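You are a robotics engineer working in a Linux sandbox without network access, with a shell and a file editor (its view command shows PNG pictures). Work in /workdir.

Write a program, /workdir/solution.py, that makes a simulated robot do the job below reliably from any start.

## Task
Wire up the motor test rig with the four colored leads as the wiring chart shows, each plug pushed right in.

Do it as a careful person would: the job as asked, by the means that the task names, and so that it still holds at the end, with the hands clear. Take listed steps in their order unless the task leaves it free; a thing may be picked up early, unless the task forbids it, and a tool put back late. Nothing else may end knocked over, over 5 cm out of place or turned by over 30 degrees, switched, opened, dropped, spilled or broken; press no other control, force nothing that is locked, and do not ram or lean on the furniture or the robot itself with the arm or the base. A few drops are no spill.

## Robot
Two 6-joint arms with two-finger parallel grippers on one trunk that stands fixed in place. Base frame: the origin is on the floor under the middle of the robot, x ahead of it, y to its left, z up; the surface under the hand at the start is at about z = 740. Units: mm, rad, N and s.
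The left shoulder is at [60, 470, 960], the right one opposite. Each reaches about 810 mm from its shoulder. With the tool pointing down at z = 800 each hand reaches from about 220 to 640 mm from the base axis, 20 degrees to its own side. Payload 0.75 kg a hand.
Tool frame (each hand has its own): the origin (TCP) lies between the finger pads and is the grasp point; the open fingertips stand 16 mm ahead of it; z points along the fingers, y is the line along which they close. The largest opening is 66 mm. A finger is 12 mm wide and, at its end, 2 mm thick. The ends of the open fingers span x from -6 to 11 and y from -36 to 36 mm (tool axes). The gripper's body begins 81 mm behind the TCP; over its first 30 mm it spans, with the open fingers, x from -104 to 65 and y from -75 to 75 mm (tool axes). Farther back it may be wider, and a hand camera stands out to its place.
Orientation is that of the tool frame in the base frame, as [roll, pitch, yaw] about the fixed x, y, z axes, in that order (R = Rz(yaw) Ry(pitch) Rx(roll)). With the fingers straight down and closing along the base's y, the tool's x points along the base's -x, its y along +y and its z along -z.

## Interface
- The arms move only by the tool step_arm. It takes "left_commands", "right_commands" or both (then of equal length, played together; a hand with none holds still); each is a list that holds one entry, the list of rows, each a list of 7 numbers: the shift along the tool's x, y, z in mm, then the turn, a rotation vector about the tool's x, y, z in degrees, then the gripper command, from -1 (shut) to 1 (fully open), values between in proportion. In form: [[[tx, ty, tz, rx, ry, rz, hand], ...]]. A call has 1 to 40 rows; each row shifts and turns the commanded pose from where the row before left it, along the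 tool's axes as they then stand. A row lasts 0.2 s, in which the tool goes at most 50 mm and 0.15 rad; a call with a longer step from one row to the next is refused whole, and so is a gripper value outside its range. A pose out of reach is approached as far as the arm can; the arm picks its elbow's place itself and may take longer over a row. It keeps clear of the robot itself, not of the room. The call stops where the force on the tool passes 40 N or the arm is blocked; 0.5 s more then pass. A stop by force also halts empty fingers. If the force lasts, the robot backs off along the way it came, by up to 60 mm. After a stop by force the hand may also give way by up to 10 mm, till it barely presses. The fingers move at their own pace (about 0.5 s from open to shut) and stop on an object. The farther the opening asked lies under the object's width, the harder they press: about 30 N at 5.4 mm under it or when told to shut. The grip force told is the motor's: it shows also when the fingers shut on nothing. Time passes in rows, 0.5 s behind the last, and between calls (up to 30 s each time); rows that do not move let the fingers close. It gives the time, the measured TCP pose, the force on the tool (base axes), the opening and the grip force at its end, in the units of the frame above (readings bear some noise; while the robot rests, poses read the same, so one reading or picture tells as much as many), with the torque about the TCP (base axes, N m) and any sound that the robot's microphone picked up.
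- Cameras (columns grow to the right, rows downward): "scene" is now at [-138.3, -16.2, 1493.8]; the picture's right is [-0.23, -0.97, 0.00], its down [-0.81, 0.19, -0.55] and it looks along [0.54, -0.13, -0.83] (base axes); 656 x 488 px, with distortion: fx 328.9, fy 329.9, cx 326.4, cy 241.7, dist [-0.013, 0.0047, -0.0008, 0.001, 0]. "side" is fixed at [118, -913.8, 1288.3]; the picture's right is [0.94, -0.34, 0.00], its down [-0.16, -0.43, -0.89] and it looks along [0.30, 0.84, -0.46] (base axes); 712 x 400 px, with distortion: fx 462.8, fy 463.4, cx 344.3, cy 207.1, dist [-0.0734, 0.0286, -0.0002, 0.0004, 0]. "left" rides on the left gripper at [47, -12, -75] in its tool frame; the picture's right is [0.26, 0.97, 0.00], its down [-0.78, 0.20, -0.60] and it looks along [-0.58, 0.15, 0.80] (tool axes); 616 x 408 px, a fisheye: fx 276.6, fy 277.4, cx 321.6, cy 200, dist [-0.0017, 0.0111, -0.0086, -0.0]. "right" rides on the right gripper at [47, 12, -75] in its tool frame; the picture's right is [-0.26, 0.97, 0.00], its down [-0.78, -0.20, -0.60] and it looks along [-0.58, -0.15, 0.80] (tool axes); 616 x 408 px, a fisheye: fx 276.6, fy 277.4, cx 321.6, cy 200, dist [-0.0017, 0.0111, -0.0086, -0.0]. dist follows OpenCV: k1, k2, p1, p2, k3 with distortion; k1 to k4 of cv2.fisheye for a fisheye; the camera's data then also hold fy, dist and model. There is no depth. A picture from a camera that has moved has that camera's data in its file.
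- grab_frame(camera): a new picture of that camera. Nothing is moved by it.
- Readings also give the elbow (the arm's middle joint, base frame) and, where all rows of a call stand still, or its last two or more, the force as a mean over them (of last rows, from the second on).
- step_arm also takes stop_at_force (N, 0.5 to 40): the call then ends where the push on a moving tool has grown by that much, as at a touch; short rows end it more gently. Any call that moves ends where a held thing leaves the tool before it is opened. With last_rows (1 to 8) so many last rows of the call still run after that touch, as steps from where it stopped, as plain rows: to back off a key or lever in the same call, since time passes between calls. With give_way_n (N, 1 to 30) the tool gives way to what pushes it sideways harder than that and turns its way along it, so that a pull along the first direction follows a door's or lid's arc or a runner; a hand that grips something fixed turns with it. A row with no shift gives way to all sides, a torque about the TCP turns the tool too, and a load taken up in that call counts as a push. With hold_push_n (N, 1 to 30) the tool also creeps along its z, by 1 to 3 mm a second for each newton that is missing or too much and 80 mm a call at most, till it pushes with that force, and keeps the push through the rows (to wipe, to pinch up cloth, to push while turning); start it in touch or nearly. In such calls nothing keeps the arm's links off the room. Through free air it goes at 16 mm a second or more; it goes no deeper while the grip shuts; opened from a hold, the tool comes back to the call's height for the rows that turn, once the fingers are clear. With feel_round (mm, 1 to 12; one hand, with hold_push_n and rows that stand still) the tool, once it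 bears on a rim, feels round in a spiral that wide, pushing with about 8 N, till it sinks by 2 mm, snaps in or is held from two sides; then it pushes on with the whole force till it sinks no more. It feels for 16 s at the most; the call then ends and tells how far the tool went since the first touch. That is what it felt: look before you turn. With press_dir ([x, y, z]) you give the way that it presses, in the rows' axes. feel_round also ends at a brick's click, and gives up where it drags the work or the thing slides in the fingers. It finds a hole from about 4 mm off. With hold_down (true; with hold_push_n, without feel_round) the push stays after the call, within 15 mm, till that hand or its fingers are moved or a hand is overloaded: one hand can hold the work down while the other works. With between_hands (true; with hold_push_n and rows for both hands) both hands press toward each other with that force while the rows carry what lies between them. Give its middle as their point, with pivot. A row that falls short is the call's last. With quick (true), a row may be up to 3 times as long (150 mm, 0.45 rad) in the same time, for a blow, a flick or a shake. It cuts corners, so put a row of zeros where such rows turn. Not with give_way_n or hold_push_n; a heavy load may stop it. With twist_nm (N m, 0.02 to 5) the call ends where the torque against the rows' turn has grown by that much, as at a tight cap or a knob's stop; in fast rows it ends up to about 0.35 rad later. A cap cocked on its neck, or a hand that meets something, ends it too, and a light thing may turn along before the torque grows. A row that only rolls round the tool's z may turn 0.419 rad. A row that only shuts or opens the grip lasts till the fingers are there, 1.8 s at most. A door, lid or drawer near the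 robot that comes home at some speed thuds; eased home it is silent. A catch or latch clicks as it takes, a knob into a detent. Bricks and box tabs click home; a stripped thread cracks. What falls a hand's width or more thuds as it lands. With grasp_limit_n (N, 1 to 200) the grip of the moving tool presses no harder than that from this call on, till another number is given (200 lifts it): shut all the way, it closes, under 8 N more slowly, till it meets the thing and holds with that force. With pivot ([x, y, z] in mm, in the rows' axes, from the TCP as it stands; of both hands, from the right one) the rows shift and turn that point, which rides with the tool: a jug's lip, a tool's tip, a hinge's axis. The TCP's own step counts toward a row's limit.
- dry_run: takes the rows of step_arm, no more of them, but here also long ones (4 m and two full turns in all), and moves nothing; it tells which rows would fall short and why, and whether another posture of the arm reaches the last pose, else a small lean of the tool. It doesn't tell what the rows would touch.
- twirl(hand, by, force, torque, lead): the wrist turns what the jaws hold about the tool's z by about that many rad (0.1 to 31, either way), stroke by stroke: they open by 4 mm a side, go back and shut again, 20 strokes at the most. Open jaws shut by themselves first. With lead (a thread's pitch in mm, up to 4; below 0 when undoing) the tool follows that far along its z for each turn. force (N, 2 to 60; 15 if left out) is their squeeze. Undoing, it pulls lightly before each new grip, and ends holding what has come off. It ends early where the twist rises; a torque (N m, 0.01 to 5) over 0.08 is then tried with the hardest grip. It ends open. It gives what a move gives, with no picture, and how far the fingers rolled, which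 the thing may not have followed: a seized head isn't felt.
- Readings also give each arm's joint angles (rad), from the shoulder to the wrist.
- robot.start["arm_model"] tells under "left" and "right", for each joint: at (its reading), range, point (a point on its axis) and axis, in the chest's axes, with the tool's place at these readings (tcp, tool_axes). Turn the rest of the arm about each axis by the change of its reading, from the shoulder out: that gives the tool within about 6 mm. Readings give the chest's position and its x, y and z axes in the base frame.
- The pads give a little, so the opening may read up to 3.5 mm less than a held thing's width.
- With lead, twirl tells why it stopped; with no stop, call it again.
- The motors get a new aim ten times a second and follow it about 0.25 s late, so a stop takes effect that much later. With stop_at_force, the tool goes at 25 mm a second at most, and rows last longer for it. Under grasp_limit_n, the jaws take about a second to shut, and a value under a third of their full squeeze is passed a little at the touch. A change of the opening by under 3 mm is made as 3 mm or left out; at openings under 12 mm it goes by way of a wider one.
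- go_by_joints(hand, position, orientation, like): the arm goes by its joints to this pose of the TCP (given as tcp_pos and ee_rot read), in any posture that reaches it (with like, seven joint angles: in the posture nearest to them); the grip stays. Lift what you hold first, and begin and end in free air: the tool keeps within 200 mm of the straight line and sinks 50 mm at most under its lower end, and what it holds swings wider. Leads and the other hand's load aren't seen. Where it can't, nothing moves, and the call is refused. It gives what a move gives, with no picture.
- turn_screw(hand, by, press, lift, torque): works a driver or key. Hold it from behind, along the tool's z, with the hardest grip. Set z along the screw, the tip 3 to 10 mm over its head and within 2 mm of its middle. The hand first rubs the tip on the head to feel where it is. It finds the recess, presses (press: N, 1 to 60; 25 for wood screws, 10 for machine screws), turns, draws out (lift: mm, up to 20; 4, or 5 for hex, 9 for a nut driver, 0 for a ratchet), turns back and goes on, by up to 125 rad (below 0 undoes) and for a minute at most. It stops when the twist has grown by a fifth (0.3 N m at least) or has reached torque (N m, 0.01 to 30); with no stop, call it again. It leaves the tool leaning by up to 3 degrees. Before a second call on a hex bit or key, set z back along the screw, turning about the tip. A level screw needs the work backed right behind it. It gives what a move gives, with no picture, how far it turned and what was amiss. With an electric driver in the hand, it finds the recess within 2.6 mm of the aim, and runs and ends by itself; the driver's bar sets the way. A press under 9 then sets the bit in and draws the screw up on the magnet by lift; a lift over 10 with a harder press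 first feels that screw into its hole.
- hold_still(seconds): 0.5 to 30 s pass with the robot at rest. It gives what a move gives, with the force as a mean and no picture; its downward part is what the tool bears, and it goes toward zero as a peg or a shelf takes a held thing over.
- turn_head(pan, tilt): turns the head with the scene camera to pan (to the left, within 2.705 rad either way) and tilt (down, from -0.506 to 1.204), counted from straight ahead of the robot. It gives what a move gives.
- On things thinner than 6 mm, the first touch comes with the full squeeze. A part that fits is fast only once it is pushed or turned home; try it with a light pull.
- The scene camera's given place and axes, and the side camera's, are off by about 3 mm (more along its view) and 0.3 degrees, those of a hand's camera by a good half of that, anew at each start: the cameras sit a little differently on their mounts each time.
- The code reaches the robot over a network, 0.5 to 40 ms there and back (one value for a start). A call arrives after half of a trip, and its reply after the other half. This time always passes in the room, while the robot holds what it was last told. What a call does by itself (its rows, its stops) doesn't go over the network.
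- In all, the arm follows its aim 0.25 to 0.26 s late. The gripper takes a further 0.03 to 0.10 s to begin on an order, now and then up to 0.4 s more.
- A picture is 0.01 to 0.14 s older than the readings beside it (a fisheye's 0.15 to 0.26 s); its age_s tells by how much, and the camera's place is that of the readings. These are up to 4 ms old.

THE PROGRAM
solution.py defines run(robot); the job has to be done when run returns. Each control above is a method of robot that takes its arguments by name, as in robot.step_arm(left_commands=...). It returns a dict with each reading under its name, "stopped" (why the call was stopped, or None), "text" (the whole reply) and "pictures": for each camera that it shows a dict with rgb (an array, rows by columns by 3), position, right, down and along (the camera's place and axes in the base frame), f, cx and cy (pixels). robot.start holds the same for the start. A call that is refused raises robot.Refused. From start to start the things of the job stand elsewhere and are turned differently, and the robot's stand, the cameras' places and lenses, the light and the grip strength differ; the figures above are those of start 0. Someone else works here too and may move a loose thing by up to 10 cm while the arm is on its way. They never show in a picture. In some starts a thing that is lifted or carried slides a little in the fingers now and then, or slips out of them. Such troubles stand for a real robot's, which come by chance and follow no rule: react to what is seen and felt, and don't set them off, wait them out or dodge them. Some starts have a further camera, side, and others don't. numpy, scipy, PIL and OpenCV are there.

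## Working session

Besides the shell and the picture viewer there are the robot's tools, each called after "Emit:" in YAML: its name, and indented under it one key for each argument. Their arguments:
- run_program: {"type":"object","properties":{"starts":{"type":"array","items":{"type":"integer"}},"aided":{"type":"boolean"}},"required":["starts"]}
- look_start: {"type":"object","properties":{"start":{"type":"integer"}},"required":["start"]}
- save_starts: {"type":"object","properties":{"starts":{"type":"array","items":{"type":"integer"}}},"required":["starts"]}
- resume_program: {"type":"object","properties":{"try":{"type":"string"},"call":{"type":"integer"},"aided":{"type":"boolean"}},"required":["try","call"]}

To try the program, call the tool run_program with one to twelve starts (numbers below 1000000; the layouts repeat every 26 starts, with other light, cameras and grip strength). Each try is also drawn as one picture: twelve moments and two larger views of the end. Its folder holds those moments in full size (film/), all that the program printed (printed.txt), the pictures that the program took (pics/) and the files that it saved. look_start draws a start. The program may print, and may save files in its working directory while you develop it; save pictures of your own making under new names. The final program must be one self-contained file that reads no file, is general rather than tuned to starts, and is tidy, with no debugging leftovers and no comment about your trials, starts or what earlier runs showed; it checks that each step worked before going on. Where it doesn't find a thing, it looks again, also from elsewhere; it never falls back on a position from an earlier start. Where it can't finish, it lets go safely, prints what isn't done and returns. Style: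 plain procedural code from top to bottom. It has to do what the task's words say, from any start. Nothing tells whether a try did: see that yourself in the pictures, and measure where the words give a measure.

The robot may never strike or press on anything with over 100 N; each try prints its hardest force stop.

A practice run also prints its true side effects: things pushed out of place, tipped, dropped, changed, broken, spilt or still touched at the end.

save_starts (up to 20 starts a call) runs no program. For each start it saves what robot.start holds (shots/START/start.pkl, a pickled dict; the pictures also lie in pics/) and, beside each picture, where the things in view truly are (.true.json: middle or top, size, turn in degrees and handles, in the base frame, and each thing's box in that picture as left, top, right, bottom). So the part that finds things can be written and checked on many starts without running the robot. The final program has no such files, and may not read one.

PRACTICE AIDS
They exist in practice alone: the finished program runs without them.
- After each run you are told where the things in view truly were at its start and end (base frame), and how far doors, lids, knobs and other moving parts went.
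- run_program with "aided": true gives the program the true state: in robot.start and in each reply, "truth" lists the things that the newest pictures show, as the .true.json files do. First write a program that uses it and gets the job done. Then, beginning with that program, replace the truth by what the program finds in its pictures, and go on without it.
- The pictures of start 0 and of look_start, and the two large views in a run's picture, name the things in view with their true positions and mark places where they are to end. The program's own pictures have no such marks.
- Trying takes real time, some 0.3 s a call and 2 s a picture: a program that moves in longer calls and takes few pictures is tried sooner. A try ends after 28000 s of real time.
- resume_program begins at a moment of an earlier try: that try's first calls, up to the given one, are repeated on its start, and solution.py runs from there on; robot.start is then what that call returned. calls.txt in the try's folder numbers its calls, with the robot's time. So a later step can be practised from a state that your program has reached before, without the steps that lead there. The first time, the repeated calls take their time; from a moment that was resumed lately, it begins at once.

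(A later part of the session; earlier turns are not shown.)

Emit:
save_starts:
  starts: [119,120,121,122,123,124,125,126,127,128,129,130,131,132,133,134,135,136,137,138]

```text
shots/119: start.pkl, pics/000_scene.true.json, pics/000_right.true.json, pics/000_left.true.json, pics/000_side.true.json
shots/120: start.pkl, pics/000_scene.true.json, pics/000_right.true.json, pics/000_left.true.json, pics/000_side.true.json
shots/121: start.pkl, pics/000_scene.true.json, pics/000_right.true.json, pics/000_left.true.json, pics/000_side.true.json
shots/122: start.pkl, pics/000_scene.true.json, pics/000_right.true.json, pics/000_left.true.json, pics/000_side.true.json
shots/123: start.pkl, pics/000_scene.true.json, pics/000_right.true.json, pics/000_left.true.json, pics/000_side.true.json
shots/124: start.pkl, pics/000_scene.true.json, pics/000_right.true.json, pics/000_left.true.json, pics/000_side.true.json
shots/125: start.pkl, pics/000_scene.true.json, pics/000_right.true.json, pics/000_left.true.json, pics/000_side.true.json
shots/126: start.pkl, pics/000_scene.true.json, pics/000_right.true.json, pics/000_left.true.json, pics/000_side.true.json
shots/127: start.pkl, pics/000_scene.true.json, pics/000_right.true.json, pics/000_left.true.json, pics/000_side.true.json
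shots/128: start.pkl, pics/000_scene.true.json, pics/000_right.true.json, pics/000_left.true.json, pics/000_side.true.json
shots/129: start.pkl, pics/000_scene.true.json, pics/000_right.true.json, pics/000_left.true.json, pics/000_side.true.json
shots/130: start.pkl, pics/000_scene.true.json, pics/000_right.true.json, pics/000_left.true.json, pics/000_side.true.json
shots/131: start.pkl, pics/000_scene.true.json, pics/000_right.true.json, pics/000_left.true.json, pics/000_side.true.json
shots/132: start.pkl, pics/000_scene.true.json, pics/000_right.true.json, pics/000_left.true.json, pics/000_side.true.json
shots/133: start.pkl, pics/000_scene.true.json, pics/000_right.true.json, pics/000_left.true.json, pics/000_side.true.json
shots/134: start.pkl, pics/000_scene.true.json, pics/000_right.true.json, pics/000_left.true.json, pics/000_side.true.json
shots/135: start.pkl, pics/000_scene.true.json, pics/000_right.true.json, pics/000_left.true.json, pics/000_side.true.json
shots/136: start.pkl, pics/000_scene.true.json, pics/000_right.true.json, pics/000_left.true.json, pics/000_side.true.json
shots/137: start.pkl, pics/000_scene.true.json, pics/000_right.true.json, pics/000_left.true.json, pics/000_side.true.json
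shots/138: start.pkl, pics/000_scene.true.json, pics/000_right.true.json, pics/000_left.true.json, pics/000_side.true.json
```

Emit:
save_starts:
  starts: [139,140,141,142,143,144,145,146,147,148,149,150,151,152,153,154,155,156,157,158]

```text
shots/139: start.pkl, pics/000_scene.true.json, pics/000_right.true.json, pics/000_left.true.json, pics/000_side.true.json
shots/140: start.pkl, pics/000_scene.true.json, pics/000_right.true.json, pics/000_left.true.json, pics/000_side.true.json
shots/141: start.pkl, pics/000_scene.true.json, pics/000_right.true.json, pics/000_left.true.json, pics/000_side.true.json
shots/142: start.pkl, pics/000_scene.true.json, pics/000_right.true.json, pics/000_left.true.json, pics/000_side.true.json
shots/143: start.pkl, pics/000_scene.true.json, pics/000_right.true.json, pics/000_left.true.json, pics/000_side.true.json
shots/144: start.pkl, pics/000_scene.true.json, pics/000_right.true.json, pics/000_left.true.json, pics/000_side.true.json
shots/145: start.pkl, pics/000_scene.true.json, pics/000_right.true.json, pics/000_left.true.json, pics/000_side.true.json
shots/146: start.pkl, pics/000_scene.true.json, pics/000_right.true.json, pics/000_left.true.json, pics/000_side.true.json
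shots/147: start.pkl, pics/000_scene.true.json, pics/000_right.true.json, pics/000_left.true.json, pics/000_side.true.json
shots/148: start.pkl, pics/000_scene.true.json, pics/000_right.true.json, pics/000_left.true.json, pics/000_side.true.json
shots/149: start.pkl, pics/000_scene.true.json, pics/000_right.true.json, pics/000_left.true.json, pics/000_side.true.json
shots/150: start.pkl, pics/000_scene.true.json, pics/000_right.true.json, pics/000_left.true.json, pics/000_side.true.json
shots/151: start.pkl, pics/000_scene.true.json, pics/000_right.true.json, pics/000_left.true.json, pics/000_side.true.json
shots/152: start.pkl, pics/000_scene.true.json, pics/000_right.true.json, pics/000_left.true.json, pics/000_side.true.json
shots/153: start.pkl, pics/000_scene.true.json, pics/000_right.true.json, pics/000_left.true.json, pics/000_side.true.json
shots/154: start.pkl, pics/000_scene.true.json, pics/000_right.true.json, pics/000_left.true.json, pics/000_side.true.json
shots/155: start.pkl, pics/000_scene.true.json, pics/000_right.true.json, pics/000_left.true.json, pics/000_side.true.json
shots/156: start.pkl, pics/000_scene.true.json, pics/000_right.true.json, pics/000_left.true.json, pics/000_side.true.json
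shots/157: start.pkl, pics/000_scene.true.json, pics/000_right.true.json, pics/000_left.true.json, pics/000_side.true.json
shots/158: start.pkl, pics/000_scene.true.json, pics/000_right.true.json, pics/000_left.true.json, pics/000_side.true.json
```

Emit:
save_starts:
  starts: [159,160,161,162,163,164,165,166,167,168,169,170,171,172,173,174,175,176,177,178]

```text
shots/159: start.pkl, pics/000_scene.true.json, pics/000_right.true.json, pics/000_left.true.json, pics/000_side.true.json
shots/160: start.pkl, pics/000_scene.true.json, pics/000_right.true.json, pics/000_left.true.json, pics/000_side.true.json
shots/161: start.pkl, pics/000_scene.true.json, pics/000_right.true.json, pics/000_left.true.json, pics/000_side.true.json
shots/162: start.pkl, pics/000_scene.true.json, pics/000_right.true.json, pics/000_left.true.json, pics/000_side.true.json
shots/163: start.pkl, pics/000_scene.true.json, pics/000_right.true.json, pics/000_left.true.json, pics/000_side.true.json
shots/164: start.pkl, pics/000_scene.true.json, pics/000_right.true.json, pics/000_left.true.json, pics/000_side.true.json
shots/165: start.pkl, pics/000_scene.true.json, pics/000_right.true.json, pics/000_left.true.json, pics/000_side.true.json
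shots/166: start.pkl, pics/000_scene.true.json, pics/000_right.true.json, pics/000_left.true.json, pics/000_side.true.json
shots/167: start.pkl, pics/000_scene.true.json, pics/000_right.true.json, pics/000_left.true.json, pics/000_side.true.json
shots/168: start.pkl, pics/000_scene.true.json, pics/000_right.true.json, pics/000_left.true.json, pics/000_side.true.json
shots/169: start.pkl, pics/000_scene.true.json, pics/000_right.true.json, pics/000_left.true.json, pics/000_side.true.json
shots/170: start.pkl, pics/000_scene.true.json, pics/000_right.true.json, pics/000_left.true.json, pics/000_side.true.json
shots/171: start.pkl, pics/000_scene.true.json, pics/000_right.true.json, pics/000_left.true.json, pics/000_side.true.json
shots/172: start.pkl, pics/000_scene.true.json, pics/000_right.true.json, pics/000_left.true.json, pics/000_side.true.json
shots/173: start.pkl, pics/000_scene.true.json, pics/000_right.true.json, pics/000_left.true.json, pics/000_side.true.json
shots/174: start.pkl, pics/000_scene.true.json, pics/000_right.true.json, pics/000_left.true.json, pics/000_side.true.json
shots/175: start.pkl, pics/000_scene.true.json, pics/000_right.true.json, pics/000_left.true.json, pics/000_side.true.json
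shots/176: start.pkl, pics/000_scene.true.json, pics/000_right.true.json, pics/000_left.true.json, pics/000_side.true.json
shots/177: start.pkl, pics/000_scene.true.json, pics/000_right.true.json, pics/000_left.true.json, pics/000_side.true.json
shots/178: start.pkl, pics/000_scene.true.json, pics/000_right.true.json, pics/000_left.true.json, pics/000_side.true.json
```

```bash
cd /workdir; wc -l src/*.py; cat src/a_base.py
```

```text
  176 src/a_base.py
  236 src/b_arm.py
  468 src/c_see.py
  969 src/d_job.py
 1849 total
"""Wires up the motor test rig as its wiring chart shows.

The head camera reads the chart and finds the three boxes and the loose plugs. Each plug is
taken by the hand that reaches it, or laid down for the other hand, aimed at its socket with
the hand's camera and pushed straight in till it snaps. Units: mm, rad and N.
"""
import functools
import itertools
from collections import Counter
from types import SimpleNamespace
import pickle  #D

import cv2
import numpy as np
from scipy.ndimage import gaussian_filter1d
from scipy.sparse.csgraph import dijkstra
from scipy.spatial import cKDTree
from scipy.spatial.transform import Rotation
np.set_printoptions(precision=1, suppress=True, linewidth=200)  #D
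LOG, TAG, NUDGES = [], [None], []  #D

TABLE = 740.0
UP = np.array([0, 0, 1.0])
HANDS = {'left': 1, 'right': -1}
OTHER = {'left': 'right', 'right': 'left'}

# Weights of red, green and blue under which a thing is brighter than what surrounds it.
BRIGHT = np.array([0.3, 0.5, 0.2])
PALE = np.array([0, 0.5, 0.5])
TINT = {'red': np.array([0.7, -0.7, 0]), 'blue': np.array([-0.6, 0, 0.6]),
        'yellow': np.array([0.6, 0, -0.6]), 'black': -BRIGHT}
# By what shares a thin cable changes the mat's red, green and blue.
SHADE = {'red': np.array([0.05, -0.32, -0.34]), 'blue': np.array([-0.43, -0.34, -0.09]),
         'yellow': np.array([0.24, 0.04, -0.18]), 'black': np.array([-0.45, -0.42, -0.45])}

# A box's frame lies at the foot of the middle of its face: x into the box, y left, z up.
# The sockets are listed from left to right, as on the chart: y, radius and tint of the disc.
BOXES = {
    'supply': dict(half=65, foot=-0.5, top=108.8, height=112,
                   sockets={'-': (22, 9.9, -BRIGHT), '+': (-22, 9.45, TINT['red'])}),
    'controller': dict(half=100, foot=1.0, top=82.2, height=98,
                       sockets={'IN+': (72, 9.45, TINT['red']), 'IN-': (28, 9.9, -BRIGHT),
                                'OUT A': (-28, 9.3, BRIGHT), 'OUT B': (-72, 9.3, BRIGHT)}),
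    'motor': dict(half=65, foot=2.6, top=70.6, height=132,
                  sockets={'M1': (22, 9.4, PALE), 'M2': (-22, 9.4, PALE)}),
}
BOX_DEPTH = 130
SOCKET_HEIGHT = 40.0
SOCKETS = [(box, label) for box in BOXES for label in BOXES[box]['sockets']]

# A plug's frame lies in the middle of its square body, with x along the pin.
PLUG_HALF = 5.5
PLUG_FRONT = 15.0
PIN = 18.0
PIN_TIP = np.array([33.3, 0, -1.1])   # where the tip is in a held plug as the hand's camera measures it
LEAD = 305.0     # from plug to plug
SLACK = 280.0    # from the table under a plug that is in to the other plug
SURE = 0.8       # the score from which a shape in the overview is taken to be a plug
# The roll and pitch that its cable can give a loose plug.
LEANS = ((0, 0), (0.55, 0.05), (-0.55, 0.05), (0, 0.3), (0.55, 0.3), (-0.55, 0.3))
# Shapes seen from above, as pairs of patches: a weight, the rear and front, the near and far side.
PLUG_SHAPE = ((1, -14, 14, -9, 5.5), (-0.5, -22, 20, 9, 13), (-0.4, 19, 30, -9, 6),
              (0.3, -36, -17, -9, 2.5), (-0.2, -40, -22, 5, 9))
CABLE_SHAPE = ((1, -13, 13, -9, 2), (-1, -16, 16, 5, 10))

# The edges of a finger that its hand's camera sees, from the pad: two ends and the outward direction.
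FINGER_EDGES = np.array([[(9.55, 4.15, 11.6), (14.55, 14.85, -13.1), (1, 1, 0)],
                         [(6.7, 0, 16.1), (0.3, -0.1, 15.95), (0, -1, 0)],
                         [(-2.9, 0.45, 10.4), (-14.45, 3.65, -21.4), (0, -1, 0)]])

JOINT_STIFFNESS = np.array([148, 230, 350, 65, 200, 10.0])   # N m per rad
# By how much each joint's command leads it once it moves backward or forward, with the arm drawn in.
JOINT_LEAD = np.array([[-3, 7.5, -6.5, -2, -5, -2], [3, 18.5, 6.5, 2, 1, 2]]) * 1e-3
LEAD_SPREAD = np.array([1.5, 7, 3, 2, 2, 2]) * 1e-3
TRUNK = (170, 875)   # how far forward and up the robot's own body reaches
HEEL = np.array([9, 0, 16.0])   # the edge of the fingertips that is lowest when they tilt forward
OPEN = 26.0      # opening of the fingers around a plug
HELD = 10.0      # opening read with a plug between the fingers
HOVER = 115.0    # distance from which a plug is first looked at
OVER_SOCKET = np.array([-50, 0, 125.0])   # place of the hand from which it sees a box's face


# ---------------------------------------------------------------- geometry

def rot(vector):
    return Rotation.from_rotvec(vector).as_matrix()


def rot_y(angle):
    c, s = np.cos(angle), np.sin(angle)
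    return np.array([[c, 0, s], [0, 1, 0], [-s, 0, c]])


def rot_z(angle):
    c, s = np.cos(angle), np.sin(angle)
    return np.array([[c, -s, 0], [s, c, 0], [0, 0, 1]])


def rotvec(R):
    return Rotation.from_matrix(R).as_rotvec()


def heading_of(R):
    return np.arctan2(R[1, 0], R[0, 0])


def wrap(angle):
    return (angle + np.pi) % (2 * np.pi) - np.pi


def unit(v):
    return v / (np.linalg.norm(v, axis=-1, keepdims=True) + 1e-9)


def ramp(value, low, high):
    return np.clip((value - low) / (high - low), 0, 1)


def grid(xs, ys, zs):
    return np.array(list(itertools.product(xs, ys, zs)), float)


def tool_axes(heading, tilt, roll=0.0):
    """Fingers down, then tilted forward, rolled about the forward line and turned to heading."""
    c, s = np.cos(roll), np.sin(roll)
    return rot_z(heading) @ np.array([[1, 0, 0], [0, c, -s], [0, s, c]]) @ rot_y(np.pi - tilt)


def tool_angles(R):
    heading, roll, pitch = Rotation.from_matrix(R @ rot_y(np.pi)).as_euler('ZXY')
    return np.array([heading, -pitch, roll])


def socket_offset(socket):
    return np.array([0, BOXES[socket[0]]['sockets'][socket[1]][0], SOCKET_HEIGHT])


def socket_pose(rig, socket):
    p, R = rig.boxes[socket[0]]
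    return p + R @ socket_offset(socket), R


def free_sockets(rig, colour):
    return [socket for socket in rig.wiring[colour] if socket not in rig.filled]


def blocks_of(rig):
    """The boxes, the supply's knob and the plugs that are in: a box's name and two corners in its frame."""
    blocks = [(name, (0, -b['half'], 0), (BOX_DEPTH, b['half'], b['height'])) for name, b in BOXES.items()]
    blocks.append(('supply', (-12, -52, 80), (0, -28, 104)))
    return blocks + [(s[0], socket_offset(s) - (45, 6, 6), socket_offset(s) + (0, 6, 6)) for s in rig.filled]


def finger_points(opening, side):
    """Points on the outline of one finger, in the tool's frame."""
    points = []
    for up in np.linspace(0, 96, 9):
        wide = min(5 + 0.38 * up, 27)
        inner, outer = opening / 2 + 0.11 * up, opening / 2 + min(2 + 0.5 * up, 30)
        points += [grid([2.5 - wide, 2.5, 2.5 + wide], [side * inner], [17 - up]),
                   grid([2.5 - 0.7 * wide, 2.5, 2.5 + 0.7 * wide], [side * outer], [17 - up])]
    return np.vstack(points)


HAND_POINTS = np.vstack([
    finger_points(OPEN, 1), finger_points(OPEN, -1),
    grid([-30, 30], np.linspace(-75, 75, 9), [-81]),
    grid(np.linspace(-115, -40, 5), [-22, 0, 22], [-85]),
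    grid([45, 65], [-22, 0, 22], [-65])])
WRIST_POINTS = np.vstack([
    grid([-30, 30], np.linspace(-75, 75, 7), [-110]),
    grid(np.linspace(-115, -40, 4), [-22, 22], [-140]),
    grid([-30, 30], [-30, 30], [-140, -170, -200, -230])])
HAND_CORNERS = np.vstack([grid([-30, 30], [-75, 75], [-85]), grid([65], [-22, 22], [-85])])
HAND_AND_PLUG_POINTS = np.vstack([HAND_POINTS, grid([-34, -20, 25], [0], [12, 34])])
```

```bash
cd /workdir; cat src/c_see.py
```

```text
# ---------------------------------------------------------------- pictures

def look(bot, camera):
    """A picture taken at rest, with the camera's pose and the part that no finger hides."""
    note(bot, bot.robot.hold_still(seconds=0.5))
    picture = bot.robot.grab_frame(camera=camera)['pictures'][camera]
    LOG.append(dict(camera=camera, picture=picture, reply={k: v for k, v in bot.reply.items() if k not in ('pictures', 'text')}, tag=TAG[0], mount=bot.arms[camera].camera if camera in HANDS else None))  #D
    return make_view(bot, camera, picture)


def make_view(bot, camera, picture):
    u, _, v = np.linalg.svd(np.array([picture['right'], picture['down'], picture['along']]).T)
    view = dict(picture, R=u @ v, p=np.array(picture['position'], float),
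                image=picture['rgb'].astype(np.float32))
    view['clear'] = np.pad(np.ones(np.array(view['image'].shape[:2]) - 6, np.float32), 3)
    if camera in HANDS:
        rows, columns = np.indices(view['clear'].shape)
        view['clear'][np.hypot(columns - view['cx'], rows - view['cy']) > 295] = 0
        view['tool'] = p, R = measured(bot, camera)
        mount = bot.arms[camera].camera
        if mount:
            view['p'], view['R'] = p + R @ mount[0], R @ mount[1]
        for side in (1, -1):
            hide(view, p + finger_points(bot.reply[camera + '_opening'], side) @ R.T)
    return view


def hide(view, points):
    """Leaves out of the picture what a thing with these corners hides."""
    cv2.fillConvexPoly(view['clear'], cv2.convexHull(np.round(project(view, points)).astype(np.int32)), 0)


def project(view, points):
    x, y, z = np.moveaxis((points - view['p']) @ view['R'], -1, 0)
    k = view['dist']
    if view['model'] == 'fisheye':
        r = np.hypot(x, y) + 1e-9
        angle = np.arctan2(r, z)
        t = np.minimum(angle * angle, 2)
        scale = angle * (1 + t * (k[0] + t * (k[1] + t * (k[2] + t * k[3])))) / r
        u, v = x * scale, y * scale
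    else:
        a, b = x / z, y / z
        r = a * a + b * b
        scale = 1 + r * (k[0] + r * (k[1] + r * k[4]))
        u = a * scale + 2 * k[2] * a * b + k[3] * (r + 2 * a * a)
        v = b * scale + k[2] * (r + 2 * b * b) + 2 * k[3] * a * b
    return np.stack([view['f'] * u + view['cx'], view['fy'] * v + view['cy']], -1)


def sample(image, pixels, mode=cv2.INTER_LINEAR):
    pixels = pixels.astype(np.float32)
    return cv2.remap(image, pixels[..., 0], pixels[..., 1], mode, borderMode=cv2.BORDER_REPLICATE)


# An outline is an array with a row for each point on it: the point, the edge's direction,
# the outward direction and the tint of the inside.

def line(a, b, outward, tint, step=4.0):
    a, b = np.array(a, float), np.array(b, float)
    n = int(np.linalg.norm(b - a) / step) + 1
    return np.hstack([np.linspace(a, b, n), np.tile(np.r_[unit(b - a), outward, tint], (n, 1))])


def ring(middle, radius, tint, n):
    angle = np.arange(n) * 2 * np.pi / n
    outward = np.stack([0 * angle, np.cos(angle), np.sin(angle)], 1)
    return np.hstack([middle + radius * outward, np.cross([1, 0, 0], outward), outward,
                      np.tile(tint, (n, 1))])


def outline_pixels(view, outline, p, R):
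    points = outline[:, :3] @ R.T + p
    pixels = project(view, points)
    along = unit(project(view, points + outline[:, 3:6] @ R.T) - pixels)
    normal = np.stack([-along[:, 1], along[:, 0]], 1)
    outward = project(view, points + outline[:, 6:9] @ R.T) - pixels
    return pixels, normal * np.sign(np.sum(normal * outward, 1))[:, None]


def best_shift(view, outline, p, R, shifts, blur, soft, masked=True):
    """The shift with which the outline meets the picture's edges best: score and new place."""
    if blur not in view:
        image = cv2.GaussianBlur(view['image'], (0, 0), blur)
        view[blur] = [cv2.Sobel(image, -1, dx, 1 - dx, scale=blur / 8) for dx in (1, 0)]
    normal = outline_pixels(view, outline, p, R)[1]
    pixels = project(view, (outline[:, :3] @ R.T + p)[:, None] + shifts)
    a, b = (np.einsum('ijk,ik->ij', sample(slope, pixels), outline[:, 9:]) for slope in view[blur])
    match = -(a * normal[:, :1] + b * normal[:, 1:]) / np.sqrt(a * a + b * b + soft ** 2)
    scores = np.mean(match * sample(view['clear'], pixels) if masked else match, 0)
    return scores.max(), p + shifts[np.argmax(scores)]


def edge_offsets(view, outline, pixels, normal, reach):
    """For each point of the outline, the way to the nearest strong edge and a weight for it."""
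    way = np.arange(-reach - 3, reach + 3.01, 0.25)
    strip = sample(view['image'], pixels[:, None] + way[:, None] * normal[:, None], cv2.INTER_CUBIC)
    profile = np.einsum('ijk,ik->ij', strip, outline[:, 9:])
    fall, way = -4 * gaussian_filter1d(profile, 3, axis=1, order=1)[:, 12:-12], way[12:-12]
    rows, last = np.arange(len(fall)), len(way) - 1
    k = np.argmax(fall * np.exp(-0.5 * (way / reach) ** 2), 1)
    for _ in range(4):
        k = np.clip(k, 1, last - 1)
        k = k + np.argmax([fall[rows, k + d] for d in (-1, 0, 1)], 0) - 1
    found = (k > 0) & (k < last)
    k = np.clip(k, 1, last - 1)
    a, b, c = (fall[rows, k + d] for d in (-1, 0, 1))
    peak = np.clip(0.5 * (a - c) / np.minimum(a - 2 * b + c, -1e-6), -1, 1)
    return way[k] + 0.25 * peak, found * ramp(b, 1, 3)


def fit_outline(view, outline, place, sigma, reaches, masked=True):
    """Moves an outline onto the picture's edges.

    place(x) gives the pose for the free values x, which are expected within sigma of zero.
    Returns the pose and the share of the visible outline that lies on an edge.
    """
    sigma = np.array(sigma, float)
    x = np.zeros(len(sigma))

    def miss(x):
        p, R = place(x)
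        return np.sum((project(view, outline[:, :3] @ R.T + p) - goal) * normal, 1)

    for reach in reaches:
        pixels, normal = outline_pixels(view, outline, *place(x))
        offsets, weight = edge_offsets(view, outline, pixels, normal, reach)
        seen = sample(view['clear'], pixels[None])[0] if masked else np.ones(len(pixels))
        goal = pixels + offsets[:, None] * normal
        for _ in range(4):
            r = miss(x)
            slopes = np.stack([(miss(x + d) - r) * 1e3 for d in np.diag(sigma * 1e-3)], 1)
            w = seen * weight / (1 + (4 * r / reach) ** 2) ** 2
            x -= sigma * np.linalg.solve(slopes.T @ (slopes * w[:, None]) + np.eye(len(x)),
                                         slopes.T @ (w * r) + x / sigma)
    view.setdefault('dbg', []).append(dict(u=pixels, w0=seen * weight, r=miss(x)))  #D
    return (*place(x), np.sum(seen * weight * (np.abs(miss(x)) < 1)) / max(seen.sum(), len(seen) / 3))


def camera_mount(bot, hand, picture):
    """The pose of a hand's camera in the tool's frame, measured on the open fingers."""
    view = make_view(bot, hand, picture)
    tcp, T = view['tool']
    pad = np.array([0, bot.reply[hand + '_opening'] / 2, 0])
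    outline = np.vstack([line((a + pad) * side, (b + pad) * side, outward * side, -BRIGHT, 1.2)
                         for a, b, outward in FINGER_EDGES for side in ([1, 1, 1], [1, -1, 1])])
    fits = []
    for depth in (-4, 0, 4):
        shifts = grid(range(-6, 7), range(-6, 7), [depth]) @ view['R'].T
        start = best_shift(view, outline, tcp, T, shifts, 2.0, 6, masked=False)[1]
        fits.append(fit_outline(view, outline, lambda x: (start + T @ x, T), [3, 3, 3], [5, 3, 2, 1.5], masked=False))
    p, _, share = max(fits, key=lambda fit: fit[2])
    print('mount', hand, (view['p'] - p) @ T, round(share, 2))  #D
    return (view['p'] - (p if share > 0.6 else tcp)) @ T, T.T @ view['R']


# ---------------------------------------------------------------- boxes and sockets

def box_outline(name, with_lid=False):
    box = BOXES[name]
    half, foot, top = box['half'] - 6, box['foot'], box['top']
    parts = [ring((0, y, SOCKET_HEIGHT), radius, tint, 24) for y, radius, tint in box['sockets'].values()]
    parts += [line((0, -half, foot), (0, half, foot), -UP, -np.array([0, 0.6, 0.4])),
              line((0, -half, top), (0, half, top), UP, -BRIGHT)]
    if name == 'supply':   # its display
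        parts += [line((0, -10, 76.1), (0, 51, 76.1), -UP, -BRIGHT),
                  line((0, -10, 101.5), (0, 51, 101.5), UP, -BRIGHT),
                  line((0, 54.1, 80), (0, 54.1, 98), (0, 1, 0), -BRIGHT),
                  line((0, -13.7, 80), (0, -13.7, 98), (0, -1, 0), -BRIGHT)]
    if with_lid:
        tint = np.array([0.5, 0, -0.5] if name == 'motor' else [0.4, -0.1, 0.5])
        parts += [line((6, side * box['half'], top), (BOX_DEPTH - 6, side * box['half'], top),
                       (0, side, 0), tint) for side in (1, -1)]
    return np.vstack(parts)


def box_from_above(view, name, known=None):
    """Finds a box in the head camera's picture, near its known pose or on the whole table."""
    outline = box_outline(name, with_lid=True)
    if known:
        middle, headings = known[0], [heading_of(known[1])]
        shifts = grid(range(-12, 13, 3), range(-12, 13, 3), [0])
    else:
        middle, headings = np.array([520, 0, TABLE]), np.radians(range(-50, 51, 10))
        shifts = grid(range(-180, 181, 4), range(-480, 481, 4), [0])
    found = [(*best_shift(view, outline[::3], middle, rot_z(a), shifts, 1.2, 4), a) for a in headings]
    _, p, heading = max(found, key=lambda f: f[0])
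    return fit_outline(view, outline, lambda x: (p + [x[0], x[1], 0], rot_z(heading + x[2])),
                       [10, 10, 0.2], [4, 3, 2, 1.5, 1.5])


def box_from_hand(view, name, p, R, filled):
    """Finds a box's face in a hand camera's picture, near the given pose."""
    outline, middle = box_outline(name), SOCKET_HEIGHT * UP
    for socket in filled:
        if socket[0] == name:   # its plug hides the lower part of the disc
            outline = outline[np.linalg.norm(outline[:, :3] - socket_offset(socket) + 9 * UP, axis=1) > 11]
    shifts = grid(range(-24, 25, 6), range(-24, 25, 3), range(-24, 25, 3)) @ R.T

    def place(start, x):
        Q = rot(x[3:]) @ start[1]
        return start[0] + (start[1] - Q) @ middle + x[:3], Q

    turned = [place((p, R), np.r_[0, 0, 0, R @ turn]) for turn in grid((-0.07, 0, 0.07), [0], (-0.07, 0, 0.07))]
    starts = [(*best_shift(view, outline[::2], *pose, shifts, 2.0, 2), pose[1]) for pose in turned]
    fits = [fit_outline(view, outline, lambda x: place(start[1:], x), [15, 15, 15, 0.06, 0.06, 0.06],
                        [8, 6, 4, 3, 2, 1.5, 1.5]) for start in sorted(starts, key=lambda start: -start[0])[:4]]
    view['dbg'] = [view['dbg'][np.argmax([fit[2] for fit in fits]) - 4]]  #D
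    return max(fits, key=lambda fit: fit[2])


def socket_from_hand(view, socket, p, R, plug, span):
    """Finds a socket beyond a plug, within span of p; the box's edges tell its distance."""
    hide_plug(view, *plug)
    _, radius, tint = BOXES[socket[0]]['sockets'][socket[1]]
    disc = np.vstack([ring(np.zeros(3), radius, 2 * tint, 48), ring(np.zeros(3), 2.2, -BRIGHT, 20)])
    across = np.arange(-span, span + 0.1, 0.5)
    p = best_shift(view, disc, p, R, grid([0], across, across) @ R.T, 1.0, 4, masked=False)[1]
    top = BOXES[socket[0]]['top'] - SOCKET_HEIGHT
    face = box_outline(socket[0]) - np.r_[socket_offset(socket), np.zeros(9)]
    face = np.vstack([disc, face[np.linalg.norm(face[:, :3], axis=1) > 12],
                      line((0, -12, top), (0, 12, top), UP, -BRIGHT, 1)])
    sight = np.outer(np.arange(-1.5 * span, 1.5 * span + 0.1), unit(p - view['p']))
    p = best_shift(view, face, p, R, sight, 1.5, 3)[1]
    p, R, _ = fit_outline(view, face, lambda x: (p + x[:3], rot(x[3:]) @ R),
                          [4, 4, 4, 0.015, 0.015, 0.015], [5, 4, 3, 2, 1.5, 1.5])
    return fit_outline(view, disc, lambda x: (p + R[:, 1:] @ x, R), [1, 1], [3, 2, 1.5, 1.5])


# ---------------------------------------------------------------- plugs

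def top_view(view, xs, ys, height):
    """The picture laid on a level plane: the places, their colours and which of them are seen."""
    places = np.stack(np.meshgrid(xs, ys, [height], indexing='ij'), -1)[:, :, 0]
    pixels = project(view, places)
    colours = sample(view['image'], pixels, cv2.INTER_CUBIC).clip(0, 255)
    return places, colours, sample(view['clear'], pixels) > 0.5


def colour_maps(colours, seen, step):
    """How much each place looks like each colour of lead, and like the green mat."""
    green = seen & (colours[..., 1] > 1.04 * colours[..., 0]) & (colours[..., 1] > 0.9 * colours[..., 2])
    green &= colours[..., 1] > 50
    mat = np.median(colours[green], 0) if green.sum() > 50 else np.array([130, 165, 140.0])
    r, g, b = np.moveaxis(np.log((colours + 10) / (mat + 10)), -1, 0).astype(np.float32)
    maps = {'red': ramp(r - np.maximum(g, b), 0.3, 1.0) * ramp(g - b, 0.5, 0.25),
            'yellow': ramp(g - b, 0.15, 0.65) * ramp(r - b, 0.3, 0.7),
            'blue': ramp(b - np.maximum(r, g), 0.15, 0.6) * ramp(b - r, 0.35, 0.8)}
    light = np.maximum(np.maximum(r, g), b)
    disc = cv2.getStructuringElement(cv2.MORPH_ELLIPSE, (int(22 / step) | 1,) * 2)
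    dip = cv2.morphologyEx(light, cv2.MORPH_BLACKHAT, disc)
    coloured = np.max(list(maps.values()), 0)
    maps['black'] = ramp(dip, 0.2, 0.7) * ramp(light, -0.3, -0.6) * ramp(coloured, 0.6, 0.2)
    maps['mat'] = (np.hypot(r - g, b - g) < 0.1) & (light > -0.7)
    return {name: (m * seen).astype(np.float32) for name, m in maps.items()}


def cable_maps(colours, seen, step):
    """Like colour_maps, but for things as thin as a cable: they are told from what surrounds them."""
    colours = np.where(seen[..., None], colours, np.median(colours[seen], 0) if seen.any() else 0)
    around = cv2.medianBlur(colours.astype(np.uint8), int(36 / step) | 1)
    change = (colours - around) / (around + 10.0)
    shades = np.array(list(SHADE.values()))
    alike = unit(cv2.GaussianBlur(change, (0, 0), 1.5)) @ unit(shades).T
    strength = ramp(change @ shades.T / np.sum(shades ** 2, 1), 0.35, 0.75) * ramp(alike, 0.7, 0.85)
    strength *= alike == alike.max(-1, keepdims=True)
    return dict(zip(SHADE, np.moveaxis(strength, -1, 0).astype(np.float32)))


def shape_kernel(shape, heading, step):
    x, y = np.meshgrid(*[np.arange(-int(44 / step), int(44 / step) + 1) * step] * 2, indexing='ij')
    along = x * np.cos(heading) + y * np.sin(heading)
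    aside = np.abs(y * np.cos(heading) - x * np.sin(heading))
    kernel = 0
    for weight, back, front, near, far in shape:
        patch = (ramp(np.minimum(along - back, front - along), -step / 2, step / 2)
                 * ramp(np.minimum(aside - near, far - aside), -step / 2, step / 2))
        kernel = kernel + weight * patch / patch.sum()
    return kernel.astype(np.float32)


def best_spots(places, likeness, shape, count, penalty):
    """The best places for a shape in a colour map: score, place and heading."""
    step, headings = places[1, 0, 0] - places[0, 0, 0], np.radians(range(-180, 180, 10))
    scores = np.array([cv2.filter2D(likeness, -1, shape_kernel(shape, a, step), borderType=cv2.BORDER_CONSTANT)
                       for a in headings])
    best, spots = scores.max(0) - penalty, []
    for _ in range(count):
        i, j = np.unravel_index(np.argmax(best), best.shape)
        heading = headings[np.argmax(scores[:, i, j])]
        spots.append(SimpleNamespace(score=best[i, j], p=places[i, j], heading=heading, cell=(i, j)))
        local = (places - places[i, j]) @ rot_z(heading)
        best[(np.abs(local[..., 0] + 8) < 38) & (np.abs(local[..., 1]) < 10)] = -9
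    return spots


def spots_near(view, colour, shape, expected, span, count):
    """The best places for a shape around the expected one, with the line of sight and the cable behind and ahead."""
    near, steps = expected.p, np.arange(-span - 55, span + 55, 1.0)
    places, colours, seen = top_view(view, near[0] + steps, near[1] + steps, near[2])
    likeness = colour_maps(colours, seen, 1.0)[colour]
    spots = best_spots(places, likeness, shape, count, 0.3 * np.linalg.norm(places - near, axis=-1) / span)
    for spot in spots:
        spot.sight = (spot.p - view['p']) / (spot.p - view['p'])[2]
        angles = spot.heading + np.linspace(-0.35, 0.35, 29)
        fan = np.multiply.outer(range(37, 54, 4), np.stack([np.sin(angles), np.cos(angles)], 1))
        spot.tails = [sample(likeness, spot.cell[::-1] + side * fan).max(1).mean() for side in (-1, 1)]
    return spots


def cable_on_table(view, colour, expected, span):
    """Finds the stretch of cable of this colour that best suits the expected one; None if there is none."""
    spots = spots_near(view, colour, CABLE_SHAPE, expected, span, 2)
    for spot in spots:
        spot.heading = expected.heading + wrap(2 * (spot.heading - expected.heading)) / 2
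    print('   cable', colour, ['%s %.0f s%.2f' % (f.p, np.degrees(f.heading), f.score) for f in spots])  #D
    return next((spot for spot in spots if spot.score > 0.3 and abs(spot.heading - expected.heading) < 0.8), None)


def plug_outline(eye, colour, held=False):
    """A plug's outline without its pin, in its own frame, as seen from an eye above it."""
    tint, axes, rounding = TINT[colour], np.eye(3), 1.4
    core = np.array([PLUG_FRONT, 5.3, 5.3]) - rounding

    def edge(axis, signs, start, end):
        corner = core * signs
        out = unit(np.cross(axes[axis], eye - corner))
        out *= np.sign(out @ signs)
        middle = corner + rounding * out
        return line(middle + start * axes[axis], middle + end * axes[axis], out, tint, 0.9)

    near = 1 if eye[1] > 0 else -1
    low = -1 if abs(eye[1]) > PLUG_HALF else 1
    parts = [edge(0, (0, -near, 1), 1, 12.5), edge(0, (0, near, 1 if held else low), 1, 12.5),
             edge(1, (1, 0, -1 if eye[0] > PLUG_FRONT else 1), -3.3, 3.3)]
    if eye[0] < -PLUG_FRONT:
        parts += [edge(2, (-1, -near, 0), -1, 3), edge(0, (0, near, low), -13, -10)]
    if held:
        parts += [parts[2], edge(1, (-1, 0, -1), 2.5 * near, 3.9 * near)] * 2
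    aside, ahead = unit(np.cross(axes[0], eye)), axes[0]
    for out in (aside, -aside):
        parts.append(line(-20 * ahead + 3.3 * out, -25 * ahead + 2.6 * out, out, tint, 1))
    outline = np.vstack(parts)
    if held and colour != 'black':   # its rear lies in the hand's shadow
        outline[outline[:, 0] < -12, 9:] -= BRIGHT
    return outline


def plug_on_table(view, colour, expected, span):
    """Finds the loose plug of this colour that best suits the expected one; None if there is none."""
    found = []
    for spot in spots_near(view, colour, PLUG_SHAPE, expected, span, 2):
        sight, ways = spot.sight, zip((spot.heading, spot.heading + np.pi), spot.tails)
        for (heading, tail), (roll, pitch) in itertools.product(ways, LEANS):
            if spot.score < 0.45 or tail < max(spot.tails) - 0.45:
                continue
            Q = rot_y(pitch) @ rot([roll, 0, 0])
            outline = plug_outline((view['p'] - spot.p) @ rot_z(heading) @ Q, colour)

            def place(x):
                return spot.p + [x[0], x[1], 0] + x[2] * sight, rot_z(heading + x[3]) @ rot([x[4], x[5], 0]) @ Q

            sigma = [5, 5, span / 5, 0.2, 0.05, 0.03] if pitch == 0 else [5, 5, span / 5, 0.2, 0.15, 0.1]
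            p, R, share = fit_outline(view, outline, place, sigma, [6, 4, 3, 2, 2, 1.5])
            unlike = (0.2 * np.linalg.norm(spot.p - expected.p) - 5 * np.cos(heading - expected.heading)) / span
            merit = spot.score + share + 0.7 * tail - unlike - 0.12 * (pitch > 0) - 0.2 * pitch
            if share > 0.4:
                found.append(SimpleNamespace(p=p, heading=heading_of(R), sight=sight, merit=merit, share=share))
                found[-1].roll, found[-1].pitch = roll, -R[2, 0]  #D
    found = sorted(found, key=lambda f: -f.merit)[:3]  #D
    print('   table', colour, ['%s %.0f m%.2f s%.2f r%.1f p%.2f' % (f.p, np.degrees(f.heading), f.merit, f.share, f.roll, f.pitch) for f in found])  #D
    return max(found, key=lambda plug: plug.merit, default=None)


def hide_plug(view, p, R, margin=0.0):
    for xs, half in (((-PLUG_FRONT - margin, PLUG_FRONT + margin), PLUG_HALF), ((PLUG_FRONT, PLUG_FRONT + PIN - 1), 1.9)):
        hide(view, p + grid(xs, *[(-half - margin, half + margin)] * 2) @ R.T)


def cable_in_the_way(looks, colours, tilt):
    """How much cable two views of a plug, each with the plug as seen in it, show where the fingers will close."""
    along, aside, height = grid(range(-16, 5), np.arange(-16, 16, 0.5), range(-2, 40, 3)).T
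    space = np.stack([along * (1 + height / 60) - np.tan(tilt) * height, aside, height], 1)
    cable = True
    for view, plug in looks:
        R = rot_z(plug.heading)
        maps = colour_maps(view['image'], cv2.erode(view['clear'], np.ones((7, 7))) > 0, 0.5)
        maps['black'] *= view['image'].max(-1) < 0.23 * np.median(view['image'][..., 1][maps['mat'] > 0])
        hide_plug(view, plug.p, R, 1.2)
        hide(view, plug.p + grid((-34, -15), (-5.5, 5.5), (-5.5, 5.5)) @ R.T)
        foreign = (np.max([maps[colour] for colour in colours], 0) * view['clear'] > 0.8).astype(np.uint8)
        foreign = cv2.morphologyEx(foreign, cv2.MORPH_OPEN, np.ones((4, 4)))
        view['foreign'] = foreign  #D
        pixels = project(view, plug.p + space @ R.T)
        cable &= sample(foreign, pixels.reshape(-1, 14, 2)).ravel() > 0
    return len(np.unique(pixels[cable] // 3, axis=0))


def plug_in_hand(view, colour, held):
    """The held plug's pose in the tool's frame, and how well it is seen."""
    tcp, T = view['tool']
    last, found = tcp + T @ held[0], []
    for pitch in np.radians(range(-20, 13, 4)):
        R = T @ held[1] @ rot_y(pitch)
        outline = plug_outline((view['p'] - last) @ R, colour, held=True)
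        shifts = grid(np.arange(-7, 7.1, 0.5), np.arange(-2, 2.1, 0.5), [0]) @ R.T
        score, p = best_shift(view, outline, last, R, shifts, 1.0, 2, masked=False)
        found.append((score - 0.1 * abs(pitch), p, R, outline))
    _, p, R, outline = max(found, key=lambda f: f[0])
    p, R, share = fit_outline(view, outline, lambda x: (p + R @ x[:3], R @ rot(x[3:])),
                              [2, 2, 1, 0.02, 0.08, 0.015], [6, 4, 3, 2, 2], masked=False)
    return ((p - tcp) @ T, T.T @ R), share


def gap_at_socket(view, colour, p, R):
    """How far a plug stands out of the socket at p, and how well it is seen."""
    seat = p - PLUG_FRONT * R[:, 0]
    found = []
    for roll in np.radians(range(-30, 31, 15)):
        Q = R @ rot([roll, 0, 0])
        outline = plug_outline((view['p'] - seat) @ Q, colour)
        if colour == 'black':   # its disc is darker still
            outline[outline[:, 0] > 10, 9:] *= -1
        shifts = grid(np.arange(-18, 3, 0.5), [-1, 0, 1], [0]) @ R.T
        found.append((*best_shift(view, outline, seat, Q, shifts, 1.2, 2), Q, outline))
    _, start, Q, outline = max(found, key=lambda f: f[0])
    middle, _, share = fit_outline(view, outline, lambda x: (start + R[:, :2] @ x[:2], Q @ rot([x[2], 0, x[3]])),
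                                   [3, 1, 0.1, 0.03], [3, 2, 1.5])
    return (seat - middle) @ R[:, 0], share


# ---------------------------------------------------------------- the chart

def read_chart(view, rig):
    """The two sockets of each colour of lead, or None if the picture doesn't show them."""
    image = view['image']
    behind = project(view, rig.boxes['controller'][0] + [BOX_DEPTH, 0, 130])
    r, g, b = np.moveaxis(np.log(image + 10), -1, 0)
    orange = ((r - b > 0.7) & (r - g > 0.25) & (g - b > 0.15)).astype(np.uint8)
    orange[int(behind[1]):] = 0
    orange = cv2.morphologyEx(cv2.morphologyEx(orange, cv2.MORPH_CLOSE, np.ones((3, 3))),
                              cv2.MORPH_OPEN, np.ones((5, 5)))
    blocks = [s for s in cv2.connectedComponentsWithStats(orange)[2][1:] if s[2] > 12 and s[3] > 10]
    for left, top, wide, high, _ in sorted(blocks, key=lambda s: abs(s[0] - behind[0])):
        # The wires drop from the terminals, which stand in a row left of the orange block's end.
        first = max(int(left - 3.3 * wide), 0)
        strip = np.log(image[top + int(0.65 * high):top + int(1.7 * high), first:left + wide] + 10)
        r, g, b = np.moveaxis(strip - np.percentile(strip, 70, axis=(0, 1)), -1, 0).astype(np.float32)
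        likeness = {'red': r - g - np.abs(g - b), 'blue': b - r, 'yellow': np.minimum(r, g) - b,
                    'black': -np.maximum(np.maximum(r, g), b)}
        ends = []
        for colour, m in likeness.items():
            m = np.minimum(m, cv2.morphologyEx(m, cv2.MORPH_TOPHAT, np.ones((1, int(wide / 5) | 1))))
            upright = cv2.erode(cv2.dilate(m, np.ones((1, 2))), np.ones((int(0.4 * high), 1)), borderValue=0).max(0)
            for _ in range(2):
                column = int(np.argmax(upright))
                ends.append((column, colour, upright[column]))
                upright[max(column - 3, 0):column + 4] = 0
        ends.sort()
        print('   chart', [(c, n, round(float(s), 2)) for c, n, s in ends])  #D
        wiring = {colour: [s for s, end in zip(SOCKETS, ends) if end[1] == colour] for colour in TINT}
        spacing = np.diff([end[0] for end in ends]) / wide
        in_pairs = np.all(np.abs(spacing[::2] - 0.32) < 0.13) and spacing[3] < min(spacing[1], spacing[5])
        if in_pairs and min(end[2] for end in ends) > 0.12 and all(a[0] != b[0] for a, b in wiring.values()):
            return wiring
    return None
```

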